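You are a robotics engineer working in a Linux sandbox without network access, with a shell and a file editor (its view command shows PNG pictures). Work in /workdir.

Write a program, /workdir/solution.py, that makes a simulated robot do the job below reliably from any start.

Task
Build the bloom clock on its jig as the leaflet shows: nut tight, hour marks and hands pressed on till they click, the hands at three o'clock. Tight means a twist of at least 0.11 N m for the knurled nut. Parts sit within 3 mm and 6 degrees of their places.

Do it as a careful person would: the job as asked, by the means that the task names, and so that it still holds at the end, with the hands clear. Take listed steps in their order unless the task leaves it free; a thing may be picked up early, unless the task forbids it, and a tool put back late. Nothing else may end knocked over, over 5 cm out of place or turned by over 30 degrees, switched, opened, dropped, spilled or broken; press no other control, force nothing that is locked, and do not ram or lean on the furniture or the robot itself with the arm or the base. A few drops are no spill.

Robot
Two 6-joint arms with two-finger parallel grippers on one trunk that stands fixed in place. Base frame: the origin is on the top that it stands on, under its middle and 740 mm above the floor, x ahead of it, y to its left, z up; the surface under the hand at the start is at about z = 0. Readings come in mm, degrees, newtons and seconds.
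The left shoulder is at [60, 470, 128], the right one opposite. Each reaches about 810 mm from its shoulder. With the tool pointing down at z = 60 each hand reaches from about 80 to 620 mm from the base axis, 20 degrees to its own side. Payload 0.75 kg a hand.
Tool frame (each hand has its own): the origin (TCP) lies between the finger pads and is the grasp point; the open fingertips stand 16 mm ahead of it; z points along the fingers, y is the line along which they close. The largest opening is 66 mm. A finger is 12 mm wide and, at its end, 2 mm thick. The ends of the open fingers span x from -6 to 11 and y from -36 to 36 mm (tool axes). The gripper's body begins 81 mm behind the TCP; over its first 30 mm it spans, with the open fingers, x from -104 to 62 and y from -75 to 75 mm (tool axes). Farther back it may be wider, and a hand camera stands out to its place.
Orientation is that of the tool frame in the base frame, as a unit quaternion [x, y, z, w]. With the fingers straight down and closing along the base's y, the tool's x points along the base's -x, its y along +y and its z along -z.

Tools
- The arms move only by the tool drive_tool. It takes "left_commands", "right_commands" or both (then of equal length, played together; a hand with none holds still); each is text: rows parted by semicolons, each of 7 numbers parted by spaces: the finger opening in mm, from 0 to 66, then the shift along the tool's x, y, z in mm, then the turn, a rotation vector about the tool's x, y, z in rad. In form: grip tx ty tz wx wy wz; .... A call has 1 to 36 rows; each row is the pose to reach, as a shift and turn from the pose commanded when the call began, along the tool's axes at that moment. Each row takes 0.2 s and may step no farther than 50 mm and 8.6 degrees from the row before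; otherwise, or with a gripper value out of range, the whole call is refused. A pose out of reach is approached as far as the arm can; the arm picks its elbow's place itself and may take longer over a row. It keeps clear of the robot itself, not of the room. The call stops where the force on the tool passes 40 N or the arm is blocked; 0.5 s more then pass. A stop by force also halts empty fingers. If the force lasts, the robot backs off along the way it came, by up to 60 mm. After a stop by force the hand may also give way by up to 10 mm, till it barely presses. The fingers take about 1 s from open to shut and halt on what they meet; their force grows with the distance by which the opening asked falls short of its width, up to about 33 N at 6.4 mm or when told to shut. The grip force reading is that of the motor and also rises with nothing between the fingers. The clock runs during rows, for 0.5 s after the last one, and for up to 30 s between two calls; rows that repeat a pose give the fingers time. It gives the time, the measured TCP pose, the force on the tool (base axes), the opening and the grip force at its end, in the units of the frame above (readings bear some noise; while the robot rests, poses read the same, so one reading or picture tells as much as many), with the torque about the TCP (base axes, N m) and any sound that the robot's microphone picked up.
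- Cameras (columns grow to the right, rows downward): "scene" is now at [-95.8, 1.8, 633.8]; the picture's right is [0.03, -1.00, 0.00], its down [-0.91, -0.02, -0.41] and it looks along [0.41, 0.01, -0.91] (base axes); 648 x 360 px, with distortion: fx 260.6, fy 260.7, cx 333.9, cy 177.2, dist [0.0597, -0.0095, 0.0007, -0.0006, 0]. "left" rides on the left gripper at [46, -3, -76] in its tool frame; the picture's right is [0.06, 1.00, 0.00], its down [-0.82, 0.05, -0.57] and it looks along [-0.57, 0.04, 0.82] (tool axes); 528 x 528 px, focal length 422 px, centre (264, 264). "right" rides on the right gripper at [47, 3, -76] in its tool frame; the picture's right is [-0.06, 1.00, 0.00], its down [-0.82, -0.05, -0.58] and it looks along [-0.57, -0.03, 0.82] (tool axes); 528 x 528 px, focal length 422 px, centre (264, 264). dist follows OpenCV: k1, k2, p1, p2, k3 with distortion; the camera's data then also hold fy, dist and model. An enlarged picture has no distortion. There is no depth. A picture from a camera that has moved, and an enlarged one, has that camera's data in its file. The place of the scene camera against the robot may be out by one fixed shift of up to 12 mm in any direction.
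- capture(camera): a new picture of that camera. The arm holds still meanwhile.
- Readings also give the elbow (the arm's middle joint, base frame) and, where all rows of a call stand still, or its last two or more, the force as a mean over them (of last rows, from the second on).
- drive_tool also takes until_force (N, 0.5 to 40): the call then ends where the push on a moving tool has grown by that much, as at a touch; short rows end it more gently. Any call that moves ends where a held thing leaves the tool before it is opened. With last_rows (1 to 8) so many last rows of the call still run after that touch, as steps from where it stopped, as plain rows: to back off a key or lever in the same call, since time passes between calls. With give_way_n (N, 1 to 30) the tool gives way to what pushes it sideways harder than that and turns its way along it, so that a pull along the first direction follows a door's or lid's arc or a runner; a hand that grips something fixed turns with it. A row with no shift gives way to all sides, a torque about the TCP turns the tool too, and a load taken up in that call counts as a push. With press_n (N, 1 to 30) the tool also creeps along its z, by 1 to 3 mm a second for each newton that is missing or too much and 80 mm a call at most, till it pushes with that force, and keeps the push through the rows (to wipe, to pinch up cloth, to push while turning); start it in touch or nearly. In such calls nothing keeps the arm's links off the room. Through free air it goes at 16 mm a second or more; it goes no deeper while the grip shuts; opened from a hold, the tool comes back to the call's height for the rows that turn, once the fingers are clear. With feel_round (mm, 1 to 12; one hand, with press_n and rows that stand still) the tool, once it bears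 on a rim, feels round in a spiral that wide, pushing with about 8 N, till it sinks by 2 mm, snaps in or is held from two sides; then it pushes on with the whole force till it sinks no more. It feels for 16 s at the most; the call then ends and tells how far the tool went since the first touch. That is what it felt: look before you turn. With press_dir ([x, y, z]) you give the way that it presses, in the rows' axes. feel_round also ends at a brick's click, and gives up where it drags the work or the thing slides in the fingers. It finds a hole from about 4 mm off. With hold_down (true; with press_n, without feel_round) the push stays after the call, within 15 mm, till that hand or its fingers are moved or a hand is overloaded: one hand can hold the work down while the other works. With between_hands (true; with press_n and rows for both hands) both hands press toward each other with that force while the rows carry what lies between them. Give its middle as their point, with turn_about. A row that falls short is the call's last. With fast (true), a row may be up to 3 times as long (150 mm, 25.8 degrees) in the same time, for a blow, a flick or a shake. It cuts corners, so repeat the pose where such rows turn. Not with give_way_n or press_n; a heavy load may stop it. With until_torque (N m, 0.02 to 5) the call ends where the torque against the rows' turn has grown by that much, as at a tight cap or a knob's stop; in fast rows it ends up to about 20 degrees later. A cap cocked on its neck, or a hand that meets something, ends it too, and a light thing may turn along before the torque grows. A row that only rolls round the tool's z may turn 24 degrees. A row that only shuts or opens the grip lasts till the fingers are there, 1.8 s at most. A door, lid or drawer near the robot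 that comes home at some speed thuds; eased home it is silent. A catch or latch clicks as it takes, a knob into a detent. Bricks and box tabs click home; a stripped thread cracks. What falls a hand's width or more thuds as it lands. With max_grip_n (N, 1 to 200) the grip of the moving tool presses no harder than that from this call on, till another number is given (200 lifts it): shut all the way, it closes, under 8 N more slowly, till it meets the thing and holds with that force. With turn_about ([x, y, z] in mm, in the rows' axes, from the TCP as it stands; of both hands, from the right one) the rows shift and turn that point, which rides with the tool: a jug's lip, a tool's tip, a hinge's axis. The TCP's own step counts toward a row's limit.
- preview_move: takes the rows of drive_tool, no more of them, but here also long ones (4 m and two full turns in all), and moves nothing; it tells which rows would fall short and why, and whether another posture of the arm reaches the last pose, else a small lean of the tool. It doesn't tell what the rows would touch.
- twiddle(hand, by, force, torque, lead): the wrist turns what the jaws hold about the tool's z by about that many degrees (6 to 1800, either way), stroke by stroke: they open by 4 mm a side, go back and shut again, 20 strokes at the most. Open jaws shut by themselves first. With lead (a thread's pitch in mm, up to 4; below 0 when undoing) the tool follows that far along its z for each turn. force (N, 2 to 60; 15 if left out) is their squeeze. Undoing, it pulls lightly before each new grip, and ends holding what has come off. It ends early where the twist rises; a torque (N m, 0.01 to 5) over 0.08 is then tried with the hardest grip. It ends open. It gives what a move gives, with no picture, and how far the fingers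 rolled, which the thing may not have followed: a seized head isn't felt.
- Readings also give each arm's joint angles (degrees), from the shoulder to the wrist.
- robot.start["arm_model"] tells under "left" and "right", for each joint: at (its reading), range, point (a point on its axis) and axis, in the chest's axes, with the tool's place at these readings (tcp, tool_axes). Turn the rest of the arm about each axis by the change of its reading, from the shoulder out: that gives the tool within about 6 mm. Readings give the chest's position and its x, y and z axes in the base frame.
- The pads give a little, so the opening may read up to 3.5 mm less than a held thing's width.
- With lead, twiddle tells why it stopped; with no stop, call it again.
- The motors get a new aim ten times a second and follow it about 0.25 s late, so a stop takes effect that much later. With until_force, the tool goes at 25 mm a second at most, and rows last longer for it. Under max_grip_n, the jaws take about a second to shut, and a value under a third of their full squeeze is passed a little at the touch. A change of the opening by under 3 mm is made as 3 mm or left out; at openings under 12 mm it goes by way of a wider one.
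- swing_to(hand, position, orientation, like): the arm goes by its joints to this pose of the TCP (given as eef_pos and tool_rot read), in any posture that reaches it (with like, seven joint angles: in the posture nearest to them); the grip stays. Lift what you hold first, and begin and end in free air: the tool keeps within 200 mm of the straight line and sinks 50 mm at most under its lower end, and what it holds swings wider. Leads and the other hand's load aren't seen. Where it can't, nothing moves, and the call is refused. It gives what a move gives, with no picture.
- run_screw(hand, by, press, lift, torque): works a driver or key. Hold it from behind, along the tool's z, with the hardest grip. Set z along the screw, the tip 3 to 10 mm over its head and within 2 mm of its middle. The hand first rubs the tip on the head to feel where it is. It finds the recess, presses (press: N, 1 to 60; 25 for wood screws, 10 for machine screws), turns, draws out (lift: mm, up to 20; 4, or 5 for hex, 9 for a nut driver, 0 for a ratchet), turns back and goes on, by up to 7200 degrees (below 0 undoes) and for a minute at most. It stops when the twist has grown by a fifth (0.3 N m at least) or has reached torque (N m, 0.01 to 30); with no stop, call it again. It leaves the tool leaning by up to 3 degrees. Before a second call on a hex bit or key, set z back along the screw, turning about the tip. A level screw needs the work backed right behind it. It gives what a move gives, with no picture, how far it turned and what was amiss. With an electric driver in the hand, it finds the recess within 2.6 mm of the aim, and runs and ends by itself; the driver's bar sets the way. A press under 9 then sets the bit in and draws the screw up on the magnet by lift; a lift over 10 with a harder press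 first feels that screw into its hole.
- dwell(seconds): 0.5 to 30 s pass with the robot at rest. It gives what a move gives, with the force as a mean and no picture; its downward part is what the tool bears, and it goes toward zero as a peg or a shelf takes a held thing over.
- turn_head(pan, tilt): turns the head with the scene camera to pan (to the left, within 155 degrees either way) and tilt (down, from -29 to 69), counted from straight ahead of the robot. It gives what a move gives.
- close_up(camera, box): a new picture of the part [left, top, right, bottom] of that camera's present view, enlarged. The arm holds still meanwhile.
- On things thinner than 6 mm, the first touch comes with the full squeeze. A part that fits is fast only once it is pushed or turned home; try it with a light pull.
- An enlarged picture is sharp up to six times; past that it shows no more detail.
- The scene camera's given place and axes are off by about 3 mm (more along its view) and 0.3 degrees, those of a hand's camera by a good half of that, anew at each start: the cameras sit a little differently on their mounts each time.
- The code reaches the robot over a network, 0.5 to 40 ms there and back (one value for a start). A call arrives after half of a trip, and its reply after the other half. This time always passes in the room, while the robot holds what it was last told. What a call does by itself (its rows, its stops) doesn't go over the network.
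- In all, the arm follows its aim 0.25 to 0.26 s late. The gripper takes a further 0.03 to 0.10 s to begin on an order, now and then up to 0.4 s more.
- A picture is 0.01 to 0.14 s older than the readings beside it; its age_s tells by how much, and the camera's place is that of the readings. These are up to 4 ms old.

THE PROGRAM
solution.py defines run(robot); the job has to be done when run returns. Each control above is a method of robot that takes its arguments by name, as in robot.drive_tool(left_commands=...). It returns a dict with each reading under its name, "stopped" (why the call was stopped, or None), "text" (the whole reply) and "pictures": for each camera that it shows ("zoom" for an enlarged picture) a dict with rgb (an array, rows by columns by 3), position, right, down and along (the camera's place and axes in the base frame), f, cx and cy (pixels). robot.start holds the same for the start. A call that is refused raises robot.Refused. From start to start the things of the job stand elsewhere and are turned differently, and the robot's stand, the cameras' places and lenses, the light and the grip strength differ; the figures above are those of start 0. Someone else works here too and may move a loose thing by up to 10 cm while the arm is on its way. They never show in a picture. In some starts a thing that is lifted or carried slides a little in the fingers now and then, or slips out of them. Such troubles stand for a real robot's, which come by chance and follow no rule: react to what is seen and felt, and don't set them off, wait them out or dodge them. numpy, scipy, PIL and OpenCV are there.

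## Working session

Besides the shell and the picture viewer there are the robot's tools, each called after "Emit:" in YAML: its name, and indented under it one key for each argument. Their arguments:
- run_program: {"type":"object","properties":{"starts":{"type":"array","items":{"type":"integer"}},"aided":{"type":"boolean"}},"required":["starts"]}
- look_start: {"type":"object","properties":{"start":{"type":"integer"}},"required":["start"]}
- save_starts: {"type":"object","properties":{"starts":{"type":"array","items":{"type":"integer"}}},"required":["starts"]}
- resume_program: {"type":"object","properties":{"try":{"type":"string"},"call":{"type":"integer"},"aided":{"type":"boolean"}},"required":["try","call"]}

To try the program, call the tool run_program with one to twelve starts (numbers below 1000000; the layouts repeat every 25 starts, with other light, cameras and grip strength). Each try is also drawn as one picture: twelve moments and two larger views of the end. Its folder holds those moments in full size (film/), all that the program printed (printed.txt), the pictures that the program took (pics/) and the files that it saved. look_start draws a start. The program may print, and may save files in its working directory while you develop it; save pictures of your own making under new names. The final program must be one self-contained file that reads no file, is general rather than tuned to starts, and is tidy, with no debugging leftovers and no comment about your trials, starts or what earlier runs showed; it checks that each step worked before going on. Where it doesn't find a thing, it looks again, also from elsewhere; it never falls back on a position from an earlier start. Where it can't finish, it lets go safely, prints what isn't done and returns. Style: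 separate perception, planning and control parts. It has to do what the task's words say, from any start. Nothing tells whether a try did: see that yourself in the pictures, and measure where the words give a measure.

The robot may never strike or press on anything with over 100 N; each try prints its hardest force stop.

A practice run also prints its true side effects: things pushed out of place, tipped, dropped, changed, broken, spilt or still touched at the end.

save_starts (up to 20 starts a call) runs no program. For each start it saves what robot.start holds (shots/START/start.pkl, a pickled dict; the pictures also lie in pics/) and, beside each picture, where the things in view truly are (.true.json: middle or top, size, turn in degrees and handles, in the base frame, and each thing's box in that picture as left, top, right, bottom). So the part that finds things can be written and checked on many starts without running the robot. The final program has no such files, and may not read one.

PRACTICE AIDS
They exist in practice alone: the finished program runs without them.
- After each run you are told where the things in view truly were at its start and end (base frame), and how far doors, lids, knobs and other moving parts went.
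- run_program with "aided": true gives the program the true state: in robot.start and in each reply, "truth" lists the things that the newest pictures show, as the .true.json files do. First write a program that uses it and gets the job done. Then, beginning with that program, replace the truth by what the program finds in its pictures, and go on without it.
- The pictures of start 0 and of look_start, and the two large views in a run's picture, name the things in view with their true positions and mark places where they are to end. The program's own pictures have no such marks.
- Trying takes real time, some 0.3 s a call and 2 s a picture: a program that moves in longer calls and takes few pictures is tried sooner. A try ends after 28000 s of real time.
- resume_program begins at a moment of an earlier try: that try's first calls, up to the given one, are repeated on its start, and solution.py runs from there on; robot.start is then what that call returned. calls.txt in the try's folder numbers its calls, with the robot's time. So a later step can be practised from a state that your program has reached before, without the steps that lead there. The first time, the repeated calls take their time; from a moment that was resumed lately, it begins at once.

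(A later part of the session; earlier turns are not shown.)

```bash
cd /workdir; cat src/g_close.py src/k_bench.py
```

```text
# ======================================================================================
# Perception: measuring things closely, with a hand's camera
# ======================================================================================

def turned_body(piece):
    return np.concatenate([circle(radius, height, 40) for radius, height in piece])


def case_body():
    return np.concatenate([box_corners(np.subtract(inset, (CASE_HALF, CASE_HALF, 0)), np.subtract((CASE_HALF, CASE_HALF, CASE_TOP), inset))
                           for inset in ((0, 2, 2), (2, 0, 2), (2, 2, 0), (0.6, 0.6, 2), (0.6, 2, 0.6), (2, 0.6, 0.6))])


def blade_body(kind):
    length, width = BLADE_LENGTH[kind], BLADE_HALF_WIDTH[kind]
    corners = [(5.5, 2.93), (0.72 * length, width), (length, 0)]
    return np.array([(x, side * y, z) for x, y in corners for side in (-1, 1) for z in (0, 0.9)])


@lru_cache(maxsize=None)
def bodies_of(kind):
    """The corners of each convex body of a part."""
    extra = [case_body()] if kind == "movement" else [blade_body(kind)] if kind in BLADE_LENGTH else []
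    return [turned_body(piece) for piece in PIECES[kind]] + extra


def corners_of(part):
    return apply(part.frame, np.concatenate(bodies_of(part.kind)))


def centre_of(part):
    """The middle of the box round a part."""
    corners = corners_of(part)
    return (corners.min(0) + corners.max(0)) / 2


def tilt_of_sight(view, frame):
    """How far from its axis a part is seen."""
    return angle_between(frame[:3, 2], view.eye - frame[:3, 3])


def mark_outline(kind, view, frame):
    """What is seen at a graze mirrors its surroundings, so the edges of such faces are left out."""
    pin, head = (turned_body(piece) for piece in PIECES[kind])
    end, (_, bevel, top), eye = PIECES[kind][0][0], PIECES[kind][1], apply(inverse(frame), view.eye)

    def facing(edges, rise):
        return (unit(eye - edges[:, 0]) * unit(unit(edges[:, 0] * [1, 1, 0]) + rise * UP)).sum(1)

    stem, rim = (silhouette_edges(view, frame, body, 1.0, [other]) for body, other in ((pin, head), (head, pin)))
    if unit(eye - top[1] * UP)[2] > 0.06:
        upper, lower = circle_edges(*top, 40), circle_edges(*bevel, 32)
        creases = np.r_[upper[np.abs(facing(upper, 1) - 0.25) > 0.25], lower[facing(lower, 0) > 0.2]]
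        return [(goldness(view), np.r_[stem, rim[rim[:, 0, 2] < bevel[1] - 0.1]]), (view.rgb, creases)]
    creases = [(view.rgb, np.r_[circle_edges(*end, 10), silhouette_edges(view, frame, pin, 1.5)])] if eye[2] < 0 else []
    return [(goldness(view), np.r_[stem, rim]), *creases]


def washer_outline(kind, view, frame):
    return [(redness(view), silhouette_edges(view, frame, turned_body(PIECES[kind][0]), 1.2))]


def nut_outline(kind, view, frame):
    radius, top = PIECES[kind][0][-1]
    rise = 90 - tilt_of_sight(view, frame)
    bore, height = (BORE[kind], top) if rise > 0 else (NUT_COUNTERSINK, 0)
    end = [circle_edges(bore, height, 32), circle_edges(radius, height, 32)] if abs(rise) > 10 else []
    side = [silhouette_edges(view, frame, turned_body(PIECES[kind][0]), 1.2)] if abs(rise) < 25 else []
    return [(view.rgb, np.concatenate(end + side))]


def hand_outline(kind, view, frame):
    hub, blade, (radius, top) = turned_body(PIECES[kind][0]), blade_body(kind), PIECES[kind][0][-1]
    creases = [(view.rgb, np.r_[circle_edges(BORE[kind], top, 16), circle_edges(radius, top, 20)])] if tilt_of_sight(view, frame) < 80 else []
    return [(tealness(view), silhouette_edges(view, frame, hub, 1.0, [blade])),
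            (tealness(view), silhouette_edges(view, frame, blade, 2.0, [hub])), *creases]


def shaft_outline(lowest, view, frame):
    """The movement's threaded bush, its white sleeve and its pin, from a height upward."""
    images = goldness(view), view.channel(-0.6, 0, 1.3), goldness(view)
    shown = [(image, turned_body([(radius, max(height, lowest)) for radius, height in piece]))
             for image, piece in zip(images, PIECES["movement"]) if piece[-1][1] > lowest + 1]
    return [(image, silhouette_edges(view, frame, body, 0.6, [above for _, above in shown[index + 1:]]))
            for index, (image, body) in enumerate(shown)]


def movement_outline(kind, view, frame):
    """A side of the case that is seen at a graze does not look dark, and is taken to be hidden."""
    shaft, case, eye = [turned_body(piece) for piece in PIECES[kind]], case_body(), apply(inverse(frame), view.eye)
    grazed = (np.abs(eye[:2]) - CASE_HALF < 0.12 * np.linalg.norm(eye)) & (case[:, :2] * eye[:2] > 0) & (np.abs(eye[:2]) > CASE_HALF)
    case[:, :2] -= 0.12 * (CASE_TOP - case[:, 2:]) * grazed * np.sign(eye[:2])
    return [(darkness(view), silhouette_edges(view, frame, case, 2.0, shaft))] + shaft_outline(0, view, frame)


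OUTLINES = {"small mark": mark_outline, "large mark": mark_outline, "washer": washer_outline, "nut": nut_outline,
            "hour hand": hand_outline, "minute hand": hand_outline, "movement": movement_outline}


def outline_of(kind):
    return partial(OUTLINES[kind], kind)


def jig_outline(view, frame):
    base = turned_body([(JIG_RADIUS, 0), (JIG_RADIUS, JIG_TOP - 0.5)])
    tops = [circle_edges(POST_RADIUS - 0.4, POST_TOP, 12) + [place, np.zeros(3)] for place in circle(POST_CIRCLE, 0, 6)]
    bracket = [(NEST_OUTER, NEST_GAP), (NEST_OUTER, NEST_OUTER), (NEST_GAP, NEST_OUTER),
               (NEST_GAP, NEST_INNER), (NEST_INNER, NEST_INNER), (NEST_INNER, NEST_GAP)]
    tops += [polygon_edges(np.c_[bracket, np.full(6, NEST_TOP)] @ rot_z(turn), 3) for turn in range(0, 360, 90)]
    return [(woodness(view), silhouette_edges(view, frame, base, 6)), (view.rgb, np.concatenate(tops))]


def finger_outline(opening, view, frame):
    corners = np.array([[-4.2, 0.6, 8], [-1.6, -0.13, 16], [9.0, -0.13, 16], [10.2, 7.3, 6]]) + [0, opening / 2, 0]
    return [(darkness(view), polygon_edges(chain, 0.8, closed=False)) for chain in (corners[::-1], corners * [1, -1, 1])]


def resting(kind, middle, floor, turn):
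    """A part that rests on a top with this turn, with its middle over a place."""
    frame = pose(middle, turn) @ pose(-GRIPS[kind].middle * UP)
    return Part(kind, shifted(frame, (floor - corners_of(Part(kind, frame))[:, 2].min()) * UP))


def locate_shaft(view, movement, lowest):
    """The movement's frame, shifted level to where its shaft is seen, which is bare from a height upward."""
    outline, middle = partial(shaft_outline, lowest), (lowest + PIECES["movement"][-1][-1][1]) / 2
    seen = apply(search_outline(view, outline, movement, 4, 0.4).frame, middle * UP)
    frame = pose(view.on_plane(view.project(seen), movement[2, 3] + middle) - middle * UP, movement[:3, :3])
    frame, share, _ = fit_outline([view], outline, frame, (1, 1, 0, 0, 0, 0), (0.8, 0.5, 0.3))
    trace("shaft", view, Part("movement", frame), part=Part("movement", movement), share=share)
    if share < 0.5:
        raise Trouble("the movement's shaft is not to be seen")
    return frame


def kinds_like(kind):
    return [other for other in PIECES if family(other) == family(kind)]


def ways_to_lie(part):
    """How a part that was found roughly may truly lie on a level top."""
    kind, frame = part
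    if kind in (*MARKS, "nut"):
        turns = [np.eye(3), rot_y(180)] + [rot_z(way) @ rot_y(tilt) for tilt in (44, 90) for way in range(0, 360, 15) if kind in MARKS]
        return [resting(size, middle_of(part), corners_of(part)[:, 2].min(), turn) for size in kinds_like(kind) for turn in turns]
    turns = [0] if kind in ROUND else np.arange(-9, 9.1, 1.5)
    return [Part(size, frame @ pose(rotation=rot_z(turn))) for size in kinds_like(kind) for turn in turns]


def ways_to_fall(part):
    """How a part that was found roughly may lie or lean in any way."""
    if part.kind in BLADE_LENGTH:
        ways = [way for way in range(0, 360, 4) if abs(wrap(way - heading(part.frame[:3, 0]), 180)) < 35]
        turns = [rot_z(way) @ rot_y(dip) @ rot_x(roll) for way in ways for dip in range(-45, 31, 15) for roll in range(0, 360, 45)]
    else:
        tilts = range(0, {"washer": 91, "movement": 31}.get(part.kind, 181), 15)
        axes = [rot_z(way) @ rot_y(tilt) for tilt in tilts for way in np.linspace(0, 360, int(24 * np.sin(np.radians(tilt))) + 1, False)]
        turns = [axis @ rot_z(spin) for axis in axes for spin in ([0] if part.kind in ROUND else range(0, 90, 6))]
    parts = [Part(size, pose(rotation=turn)) for size in kinds_like(part.kind) for turn in turns]
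    return [Part(other.kind, shifted(other.frame, centre_of(part) - centre_of(other))) for other in parts]


def ways_to_turn(part):
    """How a part may have turned about its axis."""
    spins = [0] if part.kind in ROUND else np.arange(-24, 24.1, 2)
    return [Part(part.kind, part.frame @ pose(rotation=rot_z(spin))) for spin in spins]


def ways_to_slide(part):
    """How a part may have slid down between the fingers."""
    return [Part(part.kind, shifted(part.frame, -depth * UP)) for depth in range(0, 17 if part.kind == "movement" else 7, 2)]


def ways_to_pivot(part, closing):
    """How a part may have turned between fingers that close along a direction."""
    middle = pose(middle_of(part))
    pivots = [middle @ nudge(np.r_[0, 0, 0, angle * closing]) @ inverse(middle) for angle in range(-28, 29, 4)]
    return [Part(kind, pivot @ frame) for pivot in pivots for kind, frame in ways_to_turn(part)]


def fit_part(view, guesses, reach, tilt=0.0, held=False):
    """The kind and the fit of the best of some guesses.

    The part is sought within reach across the line of sight, and its axis within the tilt.
    Unless it is held, it keeps the height that was guessed.
    """
    found = [(search_outline(view, outline_of(guess.kind), guess.frame, reach), guess) for guess in guesses]
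    found.sort(key=lambda item: -evidence(item[0]))
    fits = []
    for (frame, _, _), (kind, guess) in found[:4]:
        if not held:
            frame = pose(view.on_plane(view.project(frame[:3, 3]), guess[2, 3]), frame[:3, :3])
        lean = max(tilt, 5.0 if abs(frame[2, 2]) < 0.9 and len(guesses) > 1 else 0.0)
        spin = 0.0 if kind in ROUND else 3.0
        fits.append((kind, fit_outline([view], outline_of(kind), frame, (2, 2, 2 * held, lean, lean, spin))))
    LOG[:] = [(round(f.share, 2), k[:2], round(angle_between(f.frame[:3, 2], UP))) for k, f in fits]
    return max(fits, key=lambda item: evidence(item[1]))


def measure_part(view, guesses, reach, tilt=0.0, held=False):
    """The best of some guesses, fitted to a picture; None if none of them fits."""
    kind, fit = fit_part(view, guesses, reach, tilt, held)
    return Part(kind, fit.frame) if fit.share > 0.6 else None


def measure_lying(view, part):
    """The kind and the fit of a part that was found roughly, if it lies on a level top, be that higher or lower than was thought."""
    kind, fit = fit_part(view, ways_to_lie(part), 16 if part.kind == "movement" else 10)
    turns = (0, 0, 0 if kind in ROUND else 3) if abs(fit.frame[2, 2]) > 0.97 else (4, 4, 0)
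    free = fit_outline([view], outline_of(kind), fit.frame, (8, 8, 8, *turns))
    LOG.append(("free", round(fit.share, 2), round(free.share, 2), round(free.frame[2, 3] - fit.frame[2, 3], 1)))
    if kind != "movement" and 2.5 < abs(free.frame[2, 3] - fit.frame[2, 3]) and free.frame[2, 3] > -1.5 and free.share > max(fit.share, 0.8):
        fit = free
    return kind, fit


def crossing(eyes, points):
    """Where the lines from some eyes through some points come nearest to each other."""
    across = [np.eye(3) - np.outer(ray, ray) for ray in unit(np.subtract(points, eyes))]
    return np.linalg.solve(sum(across), sum(matrix @ eye for matrix, eye in zip(across, eyes)))


def measure_fallen(views, part):
    """The kind and the fit of a part that lies or leans in any way, from two pictures."""
    def sought(view, guess):
        return search_outline(view, outline_of(guess.kind), guess.frame, 16, 1.1)

    def fitted(kind, found):
        outline, spreads = outline_of(kind), np.array([4, 4, 4, 12, 12, 12 * (kind not in ROUND)])
        frame = pose(crossing([view.eye for view in views], [fit.frame[:3, 3] for fit in found]), found[0].frame[:3, :3])
        frame = fit_outline(views, outline, frame, spreads, (3, 2, 1.2, 0.8)).frame
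        return Fit(frame, *np.mean([fit_outline([view], outline, frame, spreads / 8)[1:] for view in views], 0))

    first = sorted(((sought(views[0], guess), guess) for guess in ways_to_fall(part)), key=lambda item: -item[0].share)
    both = sorted(((guess.kind, [fit, sought(views[1], guess)]) for fit, guess in first[:150]), key=lambda item: -sum(fit.share for fit in item[1]))
    fits = [(kind, fitted(kind, found)) for kind, found in both[:16]]
    LOG[:] = [(round(f.share, 2), k[:2], round(angle_between(f.frame[:3, 2], UP))) for k, f in fits]
    return max(fits, key=lambda item: item[1].share)


def measure_loose(views, part):
    """How a part that was found roughly lies; None if that is not plain from one picture, or not made out in two."""
    kind, fit = max((measure_lying(view, part) for view in views), key=lambda item: item[1].share)
    if fit.share < 0.84 and len(views) > 1:
        other_kind, other = measure_fallen(views, part)
        if other.share > fit.share + 0.08:
            kind, fit = other_kind, other
    return levelled(Part(kind, fit.frame)) if fit.share > (0.68 if len(views) > 1 else 0.84) else None


def measure_in_fingers(view, part, closing):
    """A held part as it is seen, also if it has slid or turned; None if it is not there."""
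    def bettered(fit, guesses):
        other = fit if fit.share > 0.88 else fit_part(view, guesses, 7, 3.0, held=True)[1]
        return other if other.share > fit.share + 0.05 and evidence(other) > evidence(fit) + 3 else fit

    fit = fit_outline([view], outline_of(part.kind), part.frame, (2, 2, 2, 3, 3, 3 * (part.kind not in ROUND)))
    shares = [round(fit.share, 2)]
    fit = bettered(fit, ways_to_slide(part))
    shares.append(round(fit.share, 2))
    fit = bettered(fit, ways_to_pivot(part, closing) + ways_to_pivot(Part(part.kind, fit.frame), closing))
    LOG[:] = shares + [round(fit.share, 2)]
    return Part(part.kind, fit.frame) if fit.share > 0.55 else None


# ======================================================================================
# Planning: what stands where, and how near an arm comes to it
# ======================================================================================

class Solid:
    """A convex obstacle: all that lies behind some planes and, given a radius, within that of its frame's z."""

    def __init__(self, frame, planes, radius=None, margin=0.0):
        self.back, self.planes, self.radius, self.margin = inverse(frame), np.array(planes, float), radius, margin

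    @classmethod
    def box(cls, frame, low, high, margin=0.0):
        return cls(frame, np.c_[np.r_[-np.eye(3), np.eye(3)], np.r_[np.negative(low), high]], None, margin)

    @classmethod
    def drum(cls, frame, radius, bottom, top, margin=0.0):
        return cls(frame, [[0, 0, -1, -bottom], [0, 0, 1, top]], radius, margin)

    def distance(self, points):
        local = apply(self.back, points)
        beyond = local @ self.planes[:, :3].T - self.planes[:, 3]
        if self.radius is not None:
            beyond = np.c_[beyond, np.hypot(local[:, 0], local[:, 1]) - self.radius]
        return np.sqrt((np.maximum(beyond, 0) ** 2).sum(1)) + np.minimum(beyond.max(1), 0) - self.margin


def part_solids(part, margin=0.0):
    solids = [Solid.drum(part.frame, max(radius for radius, _ in piece), piece[0][1], piece[-1][1], margin) for piece in PIECES[part.kind]]
    if part.kind == "movement":
        solids.append(Solid.box(part.frame, (-CASE_HALF, -CASE_HALF, 0), (CASE_HALF, CASE_HALF, CASE_TOP), margin))
    if part.kind in BLADE_LENGTH:
        solids.append(Solid.box(part.frame, (0, -5, 0), (BLADE_LENGTH[part.kind], 5, 1.5), margin))
    return solids


def box_skin(low, high, step):
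    """Points on the surface of a box."""
    lines = [np.linspace(a, b, int((b - a) / step) + 2) for a, b in zip(low, high)]
    points = np.array(list(product(*lines)))
    return points[np.any((points == low) | (points == high), axis=1)]


@lru_cache(maxsize=None)
def hand_balls(opening):
    """Balls (x, y, z, radius) that stand for a hand; the radii also allow for errors in its turn."""
    balls = [np.c_[skin, np.full(len(skin), 5.0)] for skin in (box_skin(*box, 15) for box in HAND_BOXES)]
    for height in (0, 3, 6, 10, 15, 21, 28, 36, 44, 52, 61, 70, 80, 92):
        least, most, inner, outer = (np.interp(height, FINGER[:, 0], column) for column in FINGER.T[1:])
        section = np.unique(box_skin((least, inner, 0), (most, outer, 0), 5 + height / 8), axis=0)
        for side in (-1, 1):
            balls.append(np.c_[section[:, 0], side * (section[:, 1] + opening / 2),
                               np.tile([FINGERTIP_Z - height, 0.05 * height], (len(section), 1))])
    return np.concatenate(balls)


def part_balls(part):
    """Balls that stand for a part that is carried."""
    points = [circle(radius, height, 8) for piece in PIECES[part.kind] for radius, height in piece]
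    if part.kind == "movement":
        points.append(box_skin((-CASE_HALF, -CASE_HALF, 0), (CASE_HALF, CASE_HALF, CASE_TOP), 9))
    if part.kind in BLADE_LENGTH:
        points.append(box_skin((0, -4, 0), (BLADE_LENGTH[part.kind], 4, 1), 6))
    points = apply(part.frame, np.concatenate(points))
    return np.c_[points, np.zeros(len(points))]


class Bench:
    """What is known of the table and the things on it."""

    def __init__(self):
        self.leaflet = self.jig = self.board = self.face = self.face_rest = None
        self.loose = []
        self.examined = []
        self.fitted = []

    def replace(self, old, new):
        """Puts a closer measure of a loose part, or nothing, in the place of an older one."""
        self.loose = [part for part in self.loose if part is not old and (new is None or not same_part(part, new))]
        if new is not None:
            self.loose.append(new)
            self.examined.append(new)

    def is_examined(self, part):
        return any(part is other for other in self.examined)

    def on_board(self, point, inset=0.0):
        return self.board is not None and np.all(np.abs(apply(inverse(self.board), point)[:2]) < np.subtract(BOARD_HALF, inset))

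    def on_face(self, point, inset=0.0):
        return self.face is not None and flat_distance(point, self.face[:3, 3]) < FACE_RADIUS - inset

    def on_jig(self, point, inset=0.0):
        return self.jig is not None and flat_distance(point, self.jig[:3, 3]) < JIG_RADIUS - inset

    def on_nest(self, point, inset=0.0):
        return self.jig is not None and np.all(np.abs(apply(inverse(self.jig), point)[:2]) < NEST_OUTER - inset)

    def foot_under(self, view, pixel, rise):
        """The foot of a thing of which a pixel shows a point this high, on the first top that can bear it."""
        tops = [(NEST_FLOOR + CASE_TOP * bool(self.fitted), self.on_nest), (BOARD_TOP, self.on_board), (JIG_TOP, self.on_jig)]
        if self.face is not None:
            tops.insert(0, (self.face[2, 3], self.on_face))
        for height, bears in tops:
            if bears(view.on_plane(pixel, height + rise), 3):
                return view.on_plane(pixel, height + rise) - rise * UP
        return view.on_plane(pixel, rise) - rise * UP

    def may_lie_at(self, point):
        """Whether a loose part may lie here, in the open part of this work place."""
        return min(solid.distance(point[None] + 12 * UP)[0] + solid.margin for solid in self.room()) > 0

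    def room(self):
        """The robot's own feet, the bounds of the work place and the leaflet."""
        solids = [Solid.drum(pose(), 45, 0, 700, 10)]
        solids += [Solid.drum(pose(shoulder * [1, 1, 0]), radius, 0, top, 5) for shoulder in SHOULDER.values()
                   for radius, top in ((103, 20), (80, 165))]
        if self.jig is not None:
            solids += [Solid(self.jig, [[0, 1, 0, WALL_Y]], margin=10), Solid(self.jig, [[0, -1, 0, -NEIGHBOUR_Y], [0, 0, 1, 25]], margin=5),
                       Solid(self.jig @ pose(NEIGHBOUR_LEAFLET), [[*rot_y(25) @ [-1, 0, 0], 0], [0, -1, 0, 0]], margin=5)]
        if self.leaflet is not None:
            solids.append(Solid(self.leaflet, [[*rot_y(LEAFLET_LEAN) @ [-1, 0, 0], 0], [0, 0, 1, LEAFLET_HEIGHT],
                                               [0, 1, 0, LEAFLET_HALF_WIDTH + 8], [0, -1, 0, LEAFLET_HALF_WIDTH + 8]], margin=5))
        return solids

    def solids(self, without=(), face=True):
        """All obstacles but some parts."""
        return self.things(without, face) + [Solid(pose(), [[0, 0, 1, 0]])]

    def things(self, without=(), face=True):
        """The same but for the table."""
        solids = self.room()
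        if self.jig is not None:
            solids += [Solid.drum(self.jig, JIG_RADIUS, 0, JIG_TOP),
                       Solid.box(self.jig, (-NEST_OUTER, -NEST_OUTER, 0), (NEST_OUTER, NEST_OUTER, NEST_TOP))]
            solids += [Solid.drum(self.jig @ pose(place), POST_RADIUS, 0, POST_TOP) for place in circle(POST_CIRCLE, 0, 6)]
        if self.board is not None:
            solids += [Solid.box(self.board, (-BOARD_HALF[0], -BOARD_HALF[1], 0), (*BOARD_HALF, BOARD_TOP)),
                       Solid.drum(self.board @ pose(BOARD_POST), 6, 0, WASHER_REST)]
        if self.face_rest is not None:
            solids.append(Solid.drum(self.face_rest, FACE_REST_RADIUS, 0, FACE_REST_TOP))
        if self.face is not None and face:
            solids.append(Solid.drum(self.face, FACE_RADIUS, -FACE_THICKNESS, 0))
        for parts, margin in ((self.loose, 1.5), (self.fitted, 0.0)):
            solids += [solid for part in parts if not any(part is other for other in without) for solid in part_solids(part, margin)]
        return solids


def clearance(solids, base, joints, opening, held=None, enough=30.0):
    """How near an arm comes to obstacles, counted up to what is enough; `held` is a part in its tool frame."""
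    elbow, wrist, tool = arm_chain(base, joints)
    balls = hand_balls(round(opening))
    if held is not None:
        balls = np.concatenate([balls, part_balls(held)])
    points = np.concatenate([apply(tool, balls[:, :3]), np.linspace(elbow, wrist, 8)])
    radii = np.r_[balls[:, 3], np.full(8, LINK_RADIUS)]
    # Only what comes near a few large balls round the hand has to be looked at closely.
    coarse = np.concatenate([apply(tool, [[0, 0, 0], [-15, 0, -110]]), np.linspace(elbow, wrist, 4)])
    sizes = np.array([100, 130, 90, 90, 90, 90])
    return min([enough] + [(solid.distance(points) - radii).min() for solid in solids
                           if (solid.distance(coarse) - sizes).min() < enough])
```

```bash
cd /workdir; cat src/q_hand.py
```

```text
# ======================================================================================
# Control: taking and placing parts with one hand
# ======================================================================================

class Hand:
    """Picks parts up and sets them down, measuring them with its own camera on the way."""

    def __init__(self, rig, side):
        self.rig, self.side, self.arm, self.bench = rig, side, rig.arms[side], rig.bench
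        self.held = None

    @property
    def part(self):
        """The held part in the base frame."""
        return Part(self.held.kind, self.arm.tool @ self.held.frame)

    def hold(self, part):
        self.held = squared(Part(part.kind, inverse(self.arm.tool) @ part.frame))

    def height_over(self, seat):
        return self.part.frame[2, 3] - seat[2, 3]

    def travel(self, joints):
        self.rig.make_way(self.arm)
        self.rig.travel(self.arm, joints, self.held)

    def close_view(self, point, radius):
        view = self.rig.cameras.close(self.side, point, radius)
        for body in bodies_of(self.held.kind) if self.held is not None else ():
            view.cover(apply(self.part.frame, body))
        return view

    def view_of(self, part, spare):
        return self.rig.cameras.close(self.side, centre_of(part), np.linalg.norm(corners_of(part) - centre_of(part), axis=1).max() + spare)

    def come_to(self, tool, opening):
        """Brings the hand to a pose; tells whether there is a way."""
        self.arm.grip = opening
        try:
            self.travel(posture(self.arm.base, tool))
        except NoWay:
            return False
        return True

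    def look_at(self, point, distance, avoid=(), best_pitch=0):
        """Brings the camera to where it sees a point; tells whether there is such a place."""
        looks = (tool for _, tool in plan_looks(self.bench.solids(), self.arm.base, point, distance, 50, avoid, best_pitch))
        return any(self.come_to(tool, 50.0) for tool in islice(filter(self.arm.reaches, looks), 3))

    def examine(self, part):
        """How a loose part lies, as seen from near by; None if it is not made out."""
        sights, views, found = [], [], None
        while found is None and len(views) < 2 and self.look_at(centre_of(part), 185, sights):
            sights.append(self.arm.tool[:3, :3] @ SIGHT)
            views.append(self.view_of(part, 12))
            found = measure_loose(views, part)
            trace("examine", views[-1], found, part=part)
        return found

    def pick(self, part, grasps):
        """Takes a part by the first of some grasps that can be had, and lifts it clear; tells whether there was one."""
        arm = self.arm
        grasps = islice((grasp for _, grasp in grasps if arm.reaches(part.frame @ grasp.tool)), 3)
        grasp = next((grasp for grasp in grasps if self.come_to(backed(part.frame @ grasp.tool, HOVER), grasp.opening)), None)
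        if grasp is None:
            return False
        view = self.view_of(part, 6)
        seen = measure_part(view, [part], 4, 0.0 if abs(part.frame[2, 2]) > 0.97 else 2.0)
        trace("hover", view, seen, part=part, lean=angle_between(arm.tool[:3, 2], -UP), pitch=angle_between(grasp.tool[:3, 2], -UP))
        self.bench.replace(part, None)
        if seen is None:
            raise Trouble(f"the {part.kind} is no longer where it was")
        tool = seen.frame @ grasp.tool
        arm.slide(backed(tool, 3))
        arm.settle(FINGERTIPS, apply(tool, FINGERTIPS), 0.45, (-0.7, 0.7), tool[:3, 2])
        self.hold(seen)
        arm.set_grip(0, GRIPS[part.kind].squeeze)
        trace("gripped", None, None, opening=arm.opening, off=apply(inverse(tool) @ arm.tool, FINGERTIPS) - FINGERTIPS)
        arm.slide(shifted(arm.tool, HOVER * UP))
        return True

    def measure_held(self):
        """Finds out how the part lies between the fingers; tells whether that is about as was thought."""
        part = self.part
        if not -4.5 < self.arm.opening - width_of(self.held) < 2:
            raise Trouble(f"the {part.kind} is not between the fingers")
        view = self.view_of(part, 8)
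        seen = measure_in_fingers(view, part, self.arm.tool[:3, 1])
        trace("held", view, seen, part=part)
        if seen is None:
            raise Trouble(f"the {part.kind} has slipped")
        self.hold(seen)
        change = inverse(part.frame) @ self.part.frame
        return np.linalg.norm(change[:3, 3]) < 2 and np.linalg.norm(turn_vector(change[:3, :3])) < 4

    def seat_among(self, seats):
        """The best of some seats for the part as it is held, if it can be brought to any."""
        return plan_seating(self.bench.solids(), self.arm.base, self.held, seats, 0.8)[1]

    def hover(self, seats):
        """Carries the part to over the best of some seats, and tells which that is."""
        seat = self.seat_among(seats)
        if seat is None:
            raise Trouble(f"the {self.held.kind} can't be brought to its place as it is held")
        self.travel(posture(self.arm.base, hover_over(seat @ inverse(self.held.frame), GATES[self.held.kind][0][0] + 14)))
        return seat

    def set_down(self, seats):
        """Lays the part on the table."""
        seat = self.hover(seats)
        with suppress(Trouble):
            self.measure_held()
        self.arm.slide(shifted(seat @ inverse(self.held.frame), 4 * UP))
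        self.arm.sink(max(self.height_over(seat), 0))
        part = self.let_go()
        self.bench.loose.append(resting(part.kind, middle_of(part), 0, part.frame[:3, :3]))

    def lower(self, seat):
        """Threads the part into or onto what takes it, and lets it down as far as it goes without force."""
        arm, kind = self.arm, self.held.kind
        # What the camera judges least well is how far away a thing is, so further tries aim beyond and short.
        for beyond in (0.0, 0.6, -0.6):
            goal = shifted(seat, beyond * unit(arm.tool[:3, :3] @ SIGHT * [1, 1, 0]))
            for height, within in GATES[kind]:
                if self.height_over(seat) > height or height == GATES[kind][-1][0]:
                    arm.slide(shifted(goal @ inverse(self.held.frame), (height + 3) * UP))
                    arm.settle(self.held.frame[:3, 3], goal[:3, 3] + height * UP, within, (0.6, 6))
            if self.ease_in(seat):
                return
            arm.slide(shifted(arm.tool, 4 * UP))
            if not self.measure_held():
                break
        raise Trouble(f"the {kind} does not go into its place")

    def ease_in(self, seat):
        """Lets the part down by short steps, and shakes it where it sticks; tells whether it has gone in."""
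        kind, shakes = self.held.kind, [0.9, 0.5]
        gate, rest, clicks = GATES[kind][-1][0], LOOSE_HEIGHT[kind], self.rig.link.clicks
        for _ in range(10):
            before = self.height_over(seat)
            step = before - max(min(before, gate) - 5, rest - 1.5)
            self.arm.sink(step)
            trace("sunk", None, None, off=self.part.frame[:3, 3] - seat[:3, 3])
            if kind in PRESSED and self.rig.link.clicks > clicks:
                return True
            if flat_distance(self.part.frame[:3, 3], seat[:3, 3]) > 2.2:
                return False
            if self.height_over(seat) < rest + 1.3:
                return True
            if self.height_over(seat) > before - step + 2.2:
                if not shakes:
                    break
                self.arm.shake(shakes.pop())
        return kind in PRESSED and self.height_over(seat) < gate - 2.4

    def press(self, point, clicks, forces):
        """Presses down with a point of the tool frame, no harder than it takes to hear one more click than so many."""
        for force in forces:
            if self.rig.link.clicks == clicks:
                self.arm.push(point, force, 2.0)

    def tap(self, part, clicks):
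        """Presses with the fingertips on the top of a part that is not held."""
        arm, top = self.arm, apply(part.frame, PIECES[part.kind][-1][-1][1] * UP)
        arm.grip = 7.0 if part.kind in BORE else 2.0
        tool = plan_tap(self.bench.solids(self.bench.fitted[-1:]), arm.base, top, arm.grip)
        self.travel(posture(arm.base, shifted(tool, HOVER * UP)))
        arm.slide(shifted(tool, 4 * UP))
        arm.settle(FINGER_CORNER, top, 0.5, (0.6, 8))
        arm.sink(apply(arm.tool, FINGER_CORNER)[2] - top[2] + 1)
        trace("tap", None, None, off=apply(arm.tool, FINGER_CORNER) - top, opening=arm.opening)
        self.press(FINGER_CORNER, clicks, (15, 22, 28))
        arm.slide(shifted(arm.tool, HOVER * UP))

    def see_seated(self, part):
        """A part that should be in its seat, as it is seen from near by; None if it is not there."""
        for avoid in ((), [self.arm.tool[:3, :3] @ SIGHT]):
            if self.look_at(middle_of(part), 170, avoid):
                view = self.view_of(part, 8)
                seen = measure_part(view, ways_to_turn(part), 5, held=True)
                trace("seated", view, seen, part=part)
                if seen is not None and flat_distance(seen.frame[:3, 3], part.frame[:3, 3]) < 2.5 and seen.frame[2, 3] > part.frame[2, 3] - 3:
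                    return seen
        return None

    def let_go(self):
        """Opens the fingers and draws back; gives the part as it was left."""
        part, width, self.held = self.part, width_of(self.held), None
        self.arm.relax()
        self.arm.set_grip(min(max(self.arm.opening, width) + RELEASE, WIDE_OPEN))
        self.draw_back()
        return part

    def stand_over(self, nut, roll):
        """Brings the open fingers, straight down, to over the nut."""
        arm, point = self.arm, nut.frame[:3, 3]
        joints = posture(arm.base, pose(point + (HOVER + FINGERTIP_Z) * UP, tool_turn(heading(point - arm.base[:3, 3]))))
        arm.grip = GRIPS["nut"].width + RELEASE
        self.travel(joints if joints is None else np.r_[joints[:5], roll])

    def draw_back(self):
        self.arm.slide(backed(self.arm.tool, HOVER))

    def grip_nut(self, nut, roll):
        """Takes hold of the nut on its thread, with the wrist at a roll; gives the nut as it is seen."""
        arm = self.arm
        arm.roll_to(roll)
        view = self.view_of(nut, 6)
        seen = measure_part(view, [nut], 4, 1.0, held=True)
        trace("nut", view, seen, part=nut)
        if seen is None:
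            raise Trouble("the nut is not to be seen on its thread")
        tips = seen.frame[:3, 3] + 3.5 * UP
        if np.linalg.norm(apply(arm.tool, FINGERTIP_Z * UP) - tips) > 5:
            arm.slide(pose(tips + (FINGERTIP_Z + 2) * UP, arm.tool[:3, :3]))
        arm.settle(FINGERTIP_Z * UP, tips, 0.5, (-0.8, 0.8), UP)
        arm.set_grip(0)
        return seen

    def turn_nut(self, nut, seat):
        """Gives the nut one stroke, and the final twist if it comes down on the face; gives it and whether it is tight."""
        arm, tight = self.arm, False
        nut = self.grip_nut(nut, -150)
        begun = arm.joints[5]
        arm.drive([arm.bearing_down(1.5)])
        try:
            arm.roll_to(150, until_torque=0.07)
        except Stopped:
            height = nut.frame[2, 3] - seat[2, 3] - (arm.joints[5] - begun) / 360 * THREAD_PITCH
            trace("met", None, None, h=height)
            if height < 1.2:
                arm.drive([arm.bearing_down(1.0)])
                tight = arm.twist(NUT_TWIST) > 0.85 * NUT_TWIST
            else:
                arm.roll_to(max(arm.aim[5] - 120, -165))
        return self.release_nut(nut, arm.joints[5] - begun), tight

    def undo_nut(self, nut):
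        """Undoes the nut by half a turn, and gives it as it then sits."""
        nut = self.grip_nut(nut, 90)
        self.arm.roll_to(-90)
        return self.release_nut(nut, -180)

    def release_nut(self, nut, turned):
        self.arm.relax()
        self.arm.set_grip(GRIPS["nut"].width + RELEASE)
        return Part("nut", shifted(nut.frame, -turned / 360 * THREAD_PITCH * UP))

    def recover(self):
        """Gets clear after a mishap, and finds out whether anything is still between the fingers."""
        arm = self.arm
        if self.held is None and arm.grip == 0:
            arm.set_grip(min(arm.opening + RELEASE + 3, WIDE_OPEN))
        if arm.tool[2, 3] < 150:
            arm.follow([raised(arm.base, arm.joints, arm.tool[2, 3] + 45)], 10)
        if self.held is not None and arm.opening < 2:
            self.held = None
            arm.set_grip(30)
```

```bash
cd /workdir; cat src/s_job.py src/t_run.py
```

```text
# ======================================================================================
# The job
# ======================================================================================

class Supply:
    """Finds the loose parts and gets them into the right hand."""

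    def __init__(self, rig, hands):
        self.rig, self.bench, self.hands, self.hand = rig, rig.bench, hands, hands[0]

    @property
    def eye(self):
        return self.rig.cameras.present("scene").eye

    def examined(self, part):
        """A loose part as it is known from a close look; None if nothing is made out there."""
        if self.bench.is_examined(part):
            return part
        hand = self.hand if flat_distance(part.frame[:3, 3], self.hand.arm.base[:3, 3]) < 660 else self.hands[1]
        found = hand.examine(part)
        self.bench.replace(part, found)
        return found

    def surveyed(self, kind):
        """What the scene camera takes for parts of a kind; what seems to be of another size comes last."""
        self.rig.survey()
        return sorted((part for part in self.bench.loose if family(part.kind) == family(kind)), key=lambda part: part.kind != kind)

    def searched(self, kind):
        """What the hands' cameras, going over the bench, take for further parts of a kind."""
        for y, x in product((-200, -380, -20, 160, -520), (150, 330, 480)):
            hand = self.hands[y > 100]
            if hand.look_at(np.array([x, y, 70.0]), 240, best_pitch=30):
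                view = overhead([self.rig.cameras.whole(hand.side)], BENCH_LOW, BENCH_HIGH, 1.5)
                found = [part for part in find_parts(view, self.bench) if family(part.kind) == family(kind)]
                trace("search", None, None, at=[x, y], n=len(found))
                yield from (part for part in found if flat_distance(part.frame[:3, 3], view.eye) < view.eye[2]
                            and not any(same_part(part, known) for known in self.bench.loose))

    def relay(self, part, seats):
        """Lays a part that can't go straight to a seat where it can; tells whether that was possible."""
        stops = plan_stopovers(self.bench, self.eye, self.hand.arm.base, part.kind, seats, [part])
        for hand in self.hands:
            if hand.pick(part, plan_grasps(self.bench.solids([part]), hand.arm.base, part, stops, final=False)):
                hand.measure_held()
                hand.set_down(stops)
                return True
        return False

    def move_aside(self, part):
        """Takes a part in any way and lays it on a free spot, as upright as may be; tells whether that was possible."""
        for hand in self.hands:
            if hand.pick(part, plan_rough_grasps(self.bench.solids([part]), hand.arm.base, part)):
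                trace("aside", None, None, p=part.frame[:3, 3], axis=part.frame[:3, 2])
                self.put_away(hand)
                return True
        return False

    def make_room(self, part):
        """Moves an awkward part aside, or else one of its neighbours; tells whether that was possible."""
        near = sorted(self.bench.loose, key=lambda other: flat_distance(middle_of(other), middle_of(part)))
        near = (self.examined(other) for other in near if flat_distance(middle_of(other), middle_of(part)) < 75)
        return any(other is not None and self.move_aside(other) for other in near)

    def take(self, kind, seats):
        """Picks a part up, or else lays one more handily."""
        for look in (self.surveyed, self.searched):
            awkward = []
            for part in map(self.examined, look(kind)):
                if part is not None and part.kind == kind:
                    if self.hand.pick(part, plan_grasps(self.bench.solids([part]), self.hand.arm.base, part, seats)):
                        self.hand.measure_held()
                        return
                    awkward.append(part)
                    trace("awkward", None, None, p=part.frame[:3, 3], axis=part.frame[:3, 2])
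                    if look == self.searched:
                        break
            if any(self.relay(part, seats) for part in awkward) or any(self.make_room(part) for part in awkward):
                return
        raise Trouble(f"no {kind} can be taken")

    def bring(self, kind, seats):
        """Gets a part into the hand and over one of some seats, and tells which."""
        hand = self.hand
        for _ in range(8):
            if hand.held is None:
                self.take(kind, seats)
            if hand.held is not None and hand.held.kind == kind and hand.seat_among(seats) is not None:
                seat = hand.hover(seats)
                if hand.measure_held():
                    return seat
            elif hand.held is not None:
                self.put_away(hand)
        raise Trouble(f"the {kind} can't be brought to its place")

    def put_away(self, hand):
        """Lays a held part on a free spot: so that it stays, or else tipped as far upright as may be."""
        things = self.bench.things()
        seats = [(0, part.frame) for part in ways_to_rest(hand.held.kind, things, self.eye)]
        if hand.seat_among(seats) is None:
            seats = [(upset(part), part.frame) for part in ways_to_tip(hand.held, things, self.eye)]
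        hand.set_down(seats)

    def empty_hands(self):
        for hand in self.hands:
            if hand.held is not None:
                self.put_away(hand)

    def recover(self):
        for hand in self.hands:
            hand.recover()
            if hand.held is not None:
                try:
                    hand.measure_held()
                except Trouble:
                    self.put_away(hand)
            if hand.held is not None and hand is not self.hand:
                self.put_away(hand)


class Job:
    """The steps of the leaflet. Each can be begun anew after a mishap."""

    def __init__(self, robot):
        self.rig = Rig(robot)
        self.bench, self.cameras = self.rig.bench, self.rig.cameras
        self.hand, self.pair = Hand(self.rig, "right"), Pair(self.rig)
        self.supply = Supply(self.rig, [self.hand, Hand(self.rig, "left")])
        self.movement = None
        self.tight = False
        self.clicks = None  # how many had been heard before a part was set in that is not home yet

    def steps(self):
        marks = [(f"{size} {number + 1}", partial(self.fit_mark, size))
                 for size in ("large mark", "small mark") for number in range(HOUR_SIZE.count(size))]
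        return [("finding the kit", self.rig.set_up), ("measuring the jig", self.measure_jig), ("movement", self.fit_movement),
                ("washer", self.fit_washer), ("face", self.fit_face), ("nut", self.fit_nut),
                ("screwing the nut down", partial(self.screw_nut, 1.4)), ("tightening the nut", self.tighten_nut),
                ("measuring the face", self.measure_face), *marks, ("hour hand", partial(self.fit_hand, "hour hand", 3)),
                ("minute hand", partial(self.fit_hand, "minute hand", 12)), ("looking the clock over", self.look_over)]

    def recover(self):
        self.pair.recover()
        self.supply.recover()

    def measure_jig(self):
        bench = self.bench
        if not self.hand.look_at(apply(bench.jig, 52 * UP), 200):
            raise Trouble("there is no place from which to look at the jig")
        view = self.hand.close_view(apply(bench.jig, 30 * UP), 110)
        jig, share, _ = fit_outline([view], jig_outline, bench.jig, (2, 2, 0.5, 0, 0, 1), (3, 1.5, 0.8, 0.4))
        trace("jig", view, jig, d=jig[:3, 3] - bench.jig[:3, 3], share=share)
        if share < 0.5:
            raise Trouble("the jig is not where it was seen")
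        bench.jig = jig

    def bring_to_shaft(self, kind, turn):
        """Lets a part down over the movement's shaft; gives its seat."""
        seat = self.supply.bring(kind, [(0, pose(apply(self.movement, SEAT_HEIGHT[kind] * UP), turn))])
        self.movement = locate_shaft(self.hand.close_view(apply(self.movement, 38 * UP), 20), self.movement, SEAT_HEIGHT[kind])
        seat = pose(apply(self.movement, SEAT_HEIGHT[kind] * UP), seat[:3, :3])
        self.hand.lower(seat)
        return seat

    def leave(self, seat, within):
        """Lets go of a part that is not pressed on, and makes sure that it lies in its seat."""
        part = Part(self.hand.let_go().kind, seat)
        view = self.hand.view_of(part, 6)
        seen = measure_part(view, [part], 4)
        trace("left", view, seen, part=part)
        if seen is None or flat_distance(seen.frame[:3, 3], seat[:3, 3]) > within:
            raise Trouble(f"the {part.kind} does not lie in its place")
        self.bench.fitted.append(seen)

    def fit_movement(self):
        seat = self.supply.bring("movement", [(0, pose([*self.bench.jig[:2, 3], NEST_FLOOR], self.bench.jig[:3, :3]))])
        self.hand.lower(seat)
        self.leave(seat, 2.5)
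        self.movement = self.bench.fitted[-1].frame

    def fit_washer(self):
        self.leave(self.bring_to_shaft("washer", np.eye(3)), 2.5)

    def fit_face(self):
        pair, bench = self.pair, self.bench
        self.rig.survey()
        self.rig.find_face()
        shaft = locate_shaft(self.cameras.close("scene", apply(self.movement, 35 * UP), 30), self.movement, FACE_HEIGHT - NEST_FLOOR)
        seat = pose([*shaft[:2, 3], FACE_HEIGHT], bench.jig[:3, :3])
        pair.take(seat)
        pair.lift(FACE_HEIGHT + 60)
        pair.bring_to(shifted(seat, 60 * UP), 5, 20)
        pair.bring_to(shifted(seat, 32 * UP), 0.8)
        pair.bring_to(shifted(seat, 17.5 * UP), 0.5, 4)
        pair.carry(shifted(seat, -1.5 * UP), 3)
        pair.let_go()
        pair.look()
        bench.face = pair.face
        if np.linalg.norm(pair.face[:3, 3] - seat[:3, 3]) > 2.5 or np.linalg.norm(turn_vector(seat[:3, :3].T @ pair.face[:3, :3])) > 3.5:
            raise Trouble("the face does not lie in its place")
        bench.face = pose([*pair.face[:2, 3], FACE_HEIGHT], rot_z(heading(pair.face[:3, 0])))

    def fit_nut(self):
        self.leave(shifted(self.bring_to_shaft("nut", np.eye(3)), LOOSE_HEIGHT["nut"] * UP), 3.0)

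    def screw_nut(self, gap=-np.inf):
        """Screws the nut down till it is tight, or till no more than a gap is left under it."""
        hand, fitted, seat = self.hand, self.bench.fitted, self.movement @ pose(SEAT_HEIGHT["nut"] * UP)
        hand.stand_over(fitted[-1], -150)
        for _ in range(14):
            fitted[-1], self.tight = hand.turn_nut(fitted[-1], seat)
            if self.tight or fitted[-1].frame[2, 3] < seat[2, 3] + gap:
                hand.draw_back()
                return
        raise Trouble("the nut does not come down")

    def square_face(self):
        """Turns the face square on its shaft, with the nut eased if it is tight."""
        hand, pair, bench = self.hand, self.pair, self.bench
        if self.tight:
            hand.stand_over(bench.fitted[-1], 90)
            bench.fitted[-1], self.tight = hand.undo_nut(bench.fitted[-1]), False
            hand.draw_back()
            self.rig.find_face()
        seat = pose(bench.face[:3, 3], bench.jig[:3, :3])
        pair.take(seat, deepest=-1.0)
        pair.bring_to(seat, 1.0)
        pair.let_go()

    def tighten_nut(self):
        """Tightens the nut on the face, which has to be square before and after."""
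        for _ in range(8):
            self.rig.find_face()
            trace("square", None, None, yaw=heading(self.bench.face[:3, 0]) - heading(self.bench.jig[:3, 0]))
            if angle_between(self.bench.face[:3, 0], self.bench.jig[:3, 0]) > (3.0 if self.tight else 2.0):
                self.square_face()
            elif self.tight:
                return
            else:
                self.screw_nut()
        raise Trouble("the face can't be fixed square")

    def measure_face(self):
        """Measures the face anew now that it is fixed, and the arm against it."""
        self.rig.make_way()
        self.rig.calibrate_scene([FACE_HEIGHT])
        self.rig.calibrate(self.hand.arm, 5)
        trace("face", None, None, p=self.bench.face[:3, 3], yaw=heading(self.bench.face[:3, 0]), m=self.movement[:3, 3])
        self.movement = pose([*self.bench.face[:2, 3], NEST_FLOOR], self.movement[:3, :3])

    def set_in(self, seat, clicks):
        """Presses the held part into its seat, as hard as the grip allows, and lets go of it."""
        hand = self.hand
        try:
            hand.press(hand.held.frame[:3, 3], clicks, (10, 15, 20))
        except Stopped:
            if hand.height_over(seat) > 3:
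                raise
        trace("pushed", None, None, off=hand.part.frame[:3, 3] - seat[:3, 3], clicks=self.rig.link.clicks - clicks)
        self.bench.fitted.append(Part(hand.held.kind, seat))
        self.clicks = clicks
        hand.let_go()

    def press_home(self):
        """Presses from above on the part that was set in last, if it has not clicked yet."""
        part = self.bench.fitted[-1]
        if self.rig.link.clicks == self.clicks:
            seen = self.hand.see_seated(part)
            if seen is None:
                self.bench.fitted.pop()
                self.clicks = None
                raise Trouble(f"the {part.kind} has not stayed in its place")
            self.hand.tap(seen, self.clicks)
        if self.rig.link.clicks == self.clicks:
            raise Trouble(f"the {part.kind} does not click")
        self.clicks = None

    def fit_mark(self, size):
        if self.clicks is None:
            face = self.bench.face
            holes = {hour: face @ pose(HOUR_HOLES[hour] - MARK_PIN * UP) for hour in range(12) if HOUR_SIZE[hour] == size}
            free = [hole for hole in holes.values() if not any(same_part(Part(size, hole), part) for part in self.bench.fitted)]
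            seat = self.supply.bring(size, [(0, hole) for hole in free])
            hour = min(holes, key=lambda hour: flat_distance(holes[hour][:3, 3], seat[:3, 3]))
            hole = locate_hole(self.hand.close_view(apply(face, HOUR_HOLES[hour]), 14), face, hour)
            trace("hole", None, None, hour=hour, d=hole - apply(face, HOUR_HOLES[hour]), pitch=angle_between(self.hand.held.frame[:3, 2], -UP))
            seat, clicks = pose(hole - MARK_PIN * UP, seat[:3, :3]), self.rig.link.clicks
            self.hand.lower(seat)
            self.set_in(seat, clicks)
        self.press_home()

    def fit_hand(self, kind, hour):
        hand = self.hand
        if self.clicks is None:
            twelve = heading(self.bench.face[:3, 0] + self.bench.jig[:3, 0])
            clicks, seat = self.rig.link.clicks, self.bring_to_shaft(kind, rot_z(twelve - 30 * hour))
            if self.rig.link.clicks == clicks:
                hand.measure_held()
                if abs(wrap(heading(hand.part.frame[:3, 0]) - heading(seat[:3, 0]))) > 2.0:
                    raise Trouble(f"the {kind} has turned in the fingers")
            self.set_in(seat, clicks)
        self.press_home()

    def look_over(self):
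        """Takes both arms clear, and makes sure that each mark and each hand is to be seen in its place."""
        self.rig.make_way()
        view = self.cameras.close("scene", self.bench.face[:3, 3], 105)
        for part in (part for part in self.bench.fitted if part.kind in PRESSED):
            seen = measure_part(view, ways_to_turn(part), 3)
            trace("over", view if part is self.bench.fitted[-1] else None, seen, part=part)
            seen = seen or self.hand.see_seated(part)
            if seen is None or part.kind in BLADE_LENGTH and angle_between(seen.frame[:3, 0], part.frame[:3, 0]) > 5:
                raise Trouble(f"a {part.kind} is not to be seen in its place")
        self.rig.make_way()


TRIES = 8


def worked(name, action):
    """Does something, and tells whether it went through; prints what went wrong."""
    try:
        action()
    except (Trouble, ArithmeticError, LookupError, RuntimeError, TypeError, ValueError, cv2.error) as trouble:
        print(f"{name}: {trouble}")
        trace("TROUBLE", None, None, why=why(trouble))
        return False
    return True


def carried_out(job, name, step):
    """Tries a step till it is done, getting clear after each mishap; tells whether it is done."""
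    for _ in range(TRIES):
        if worked(name, step):
            checkpoint(name)
            return True
        any(worked("getting clear", job.recover) for _ in range(3))
    return False


def run(robot):
    job = Job(robot)
    steps = job.steps()
    while steps and carried_out(job, *steps[0]):
        steps.pop(0)
    if steps:
        worked("letting go", job.supply.empty_hands)
        worked("parking", job.rig.make_way)
        print("Not done:", ", ".join(name for name, _ in steps))
    else:
        print("The clock is built.")
```

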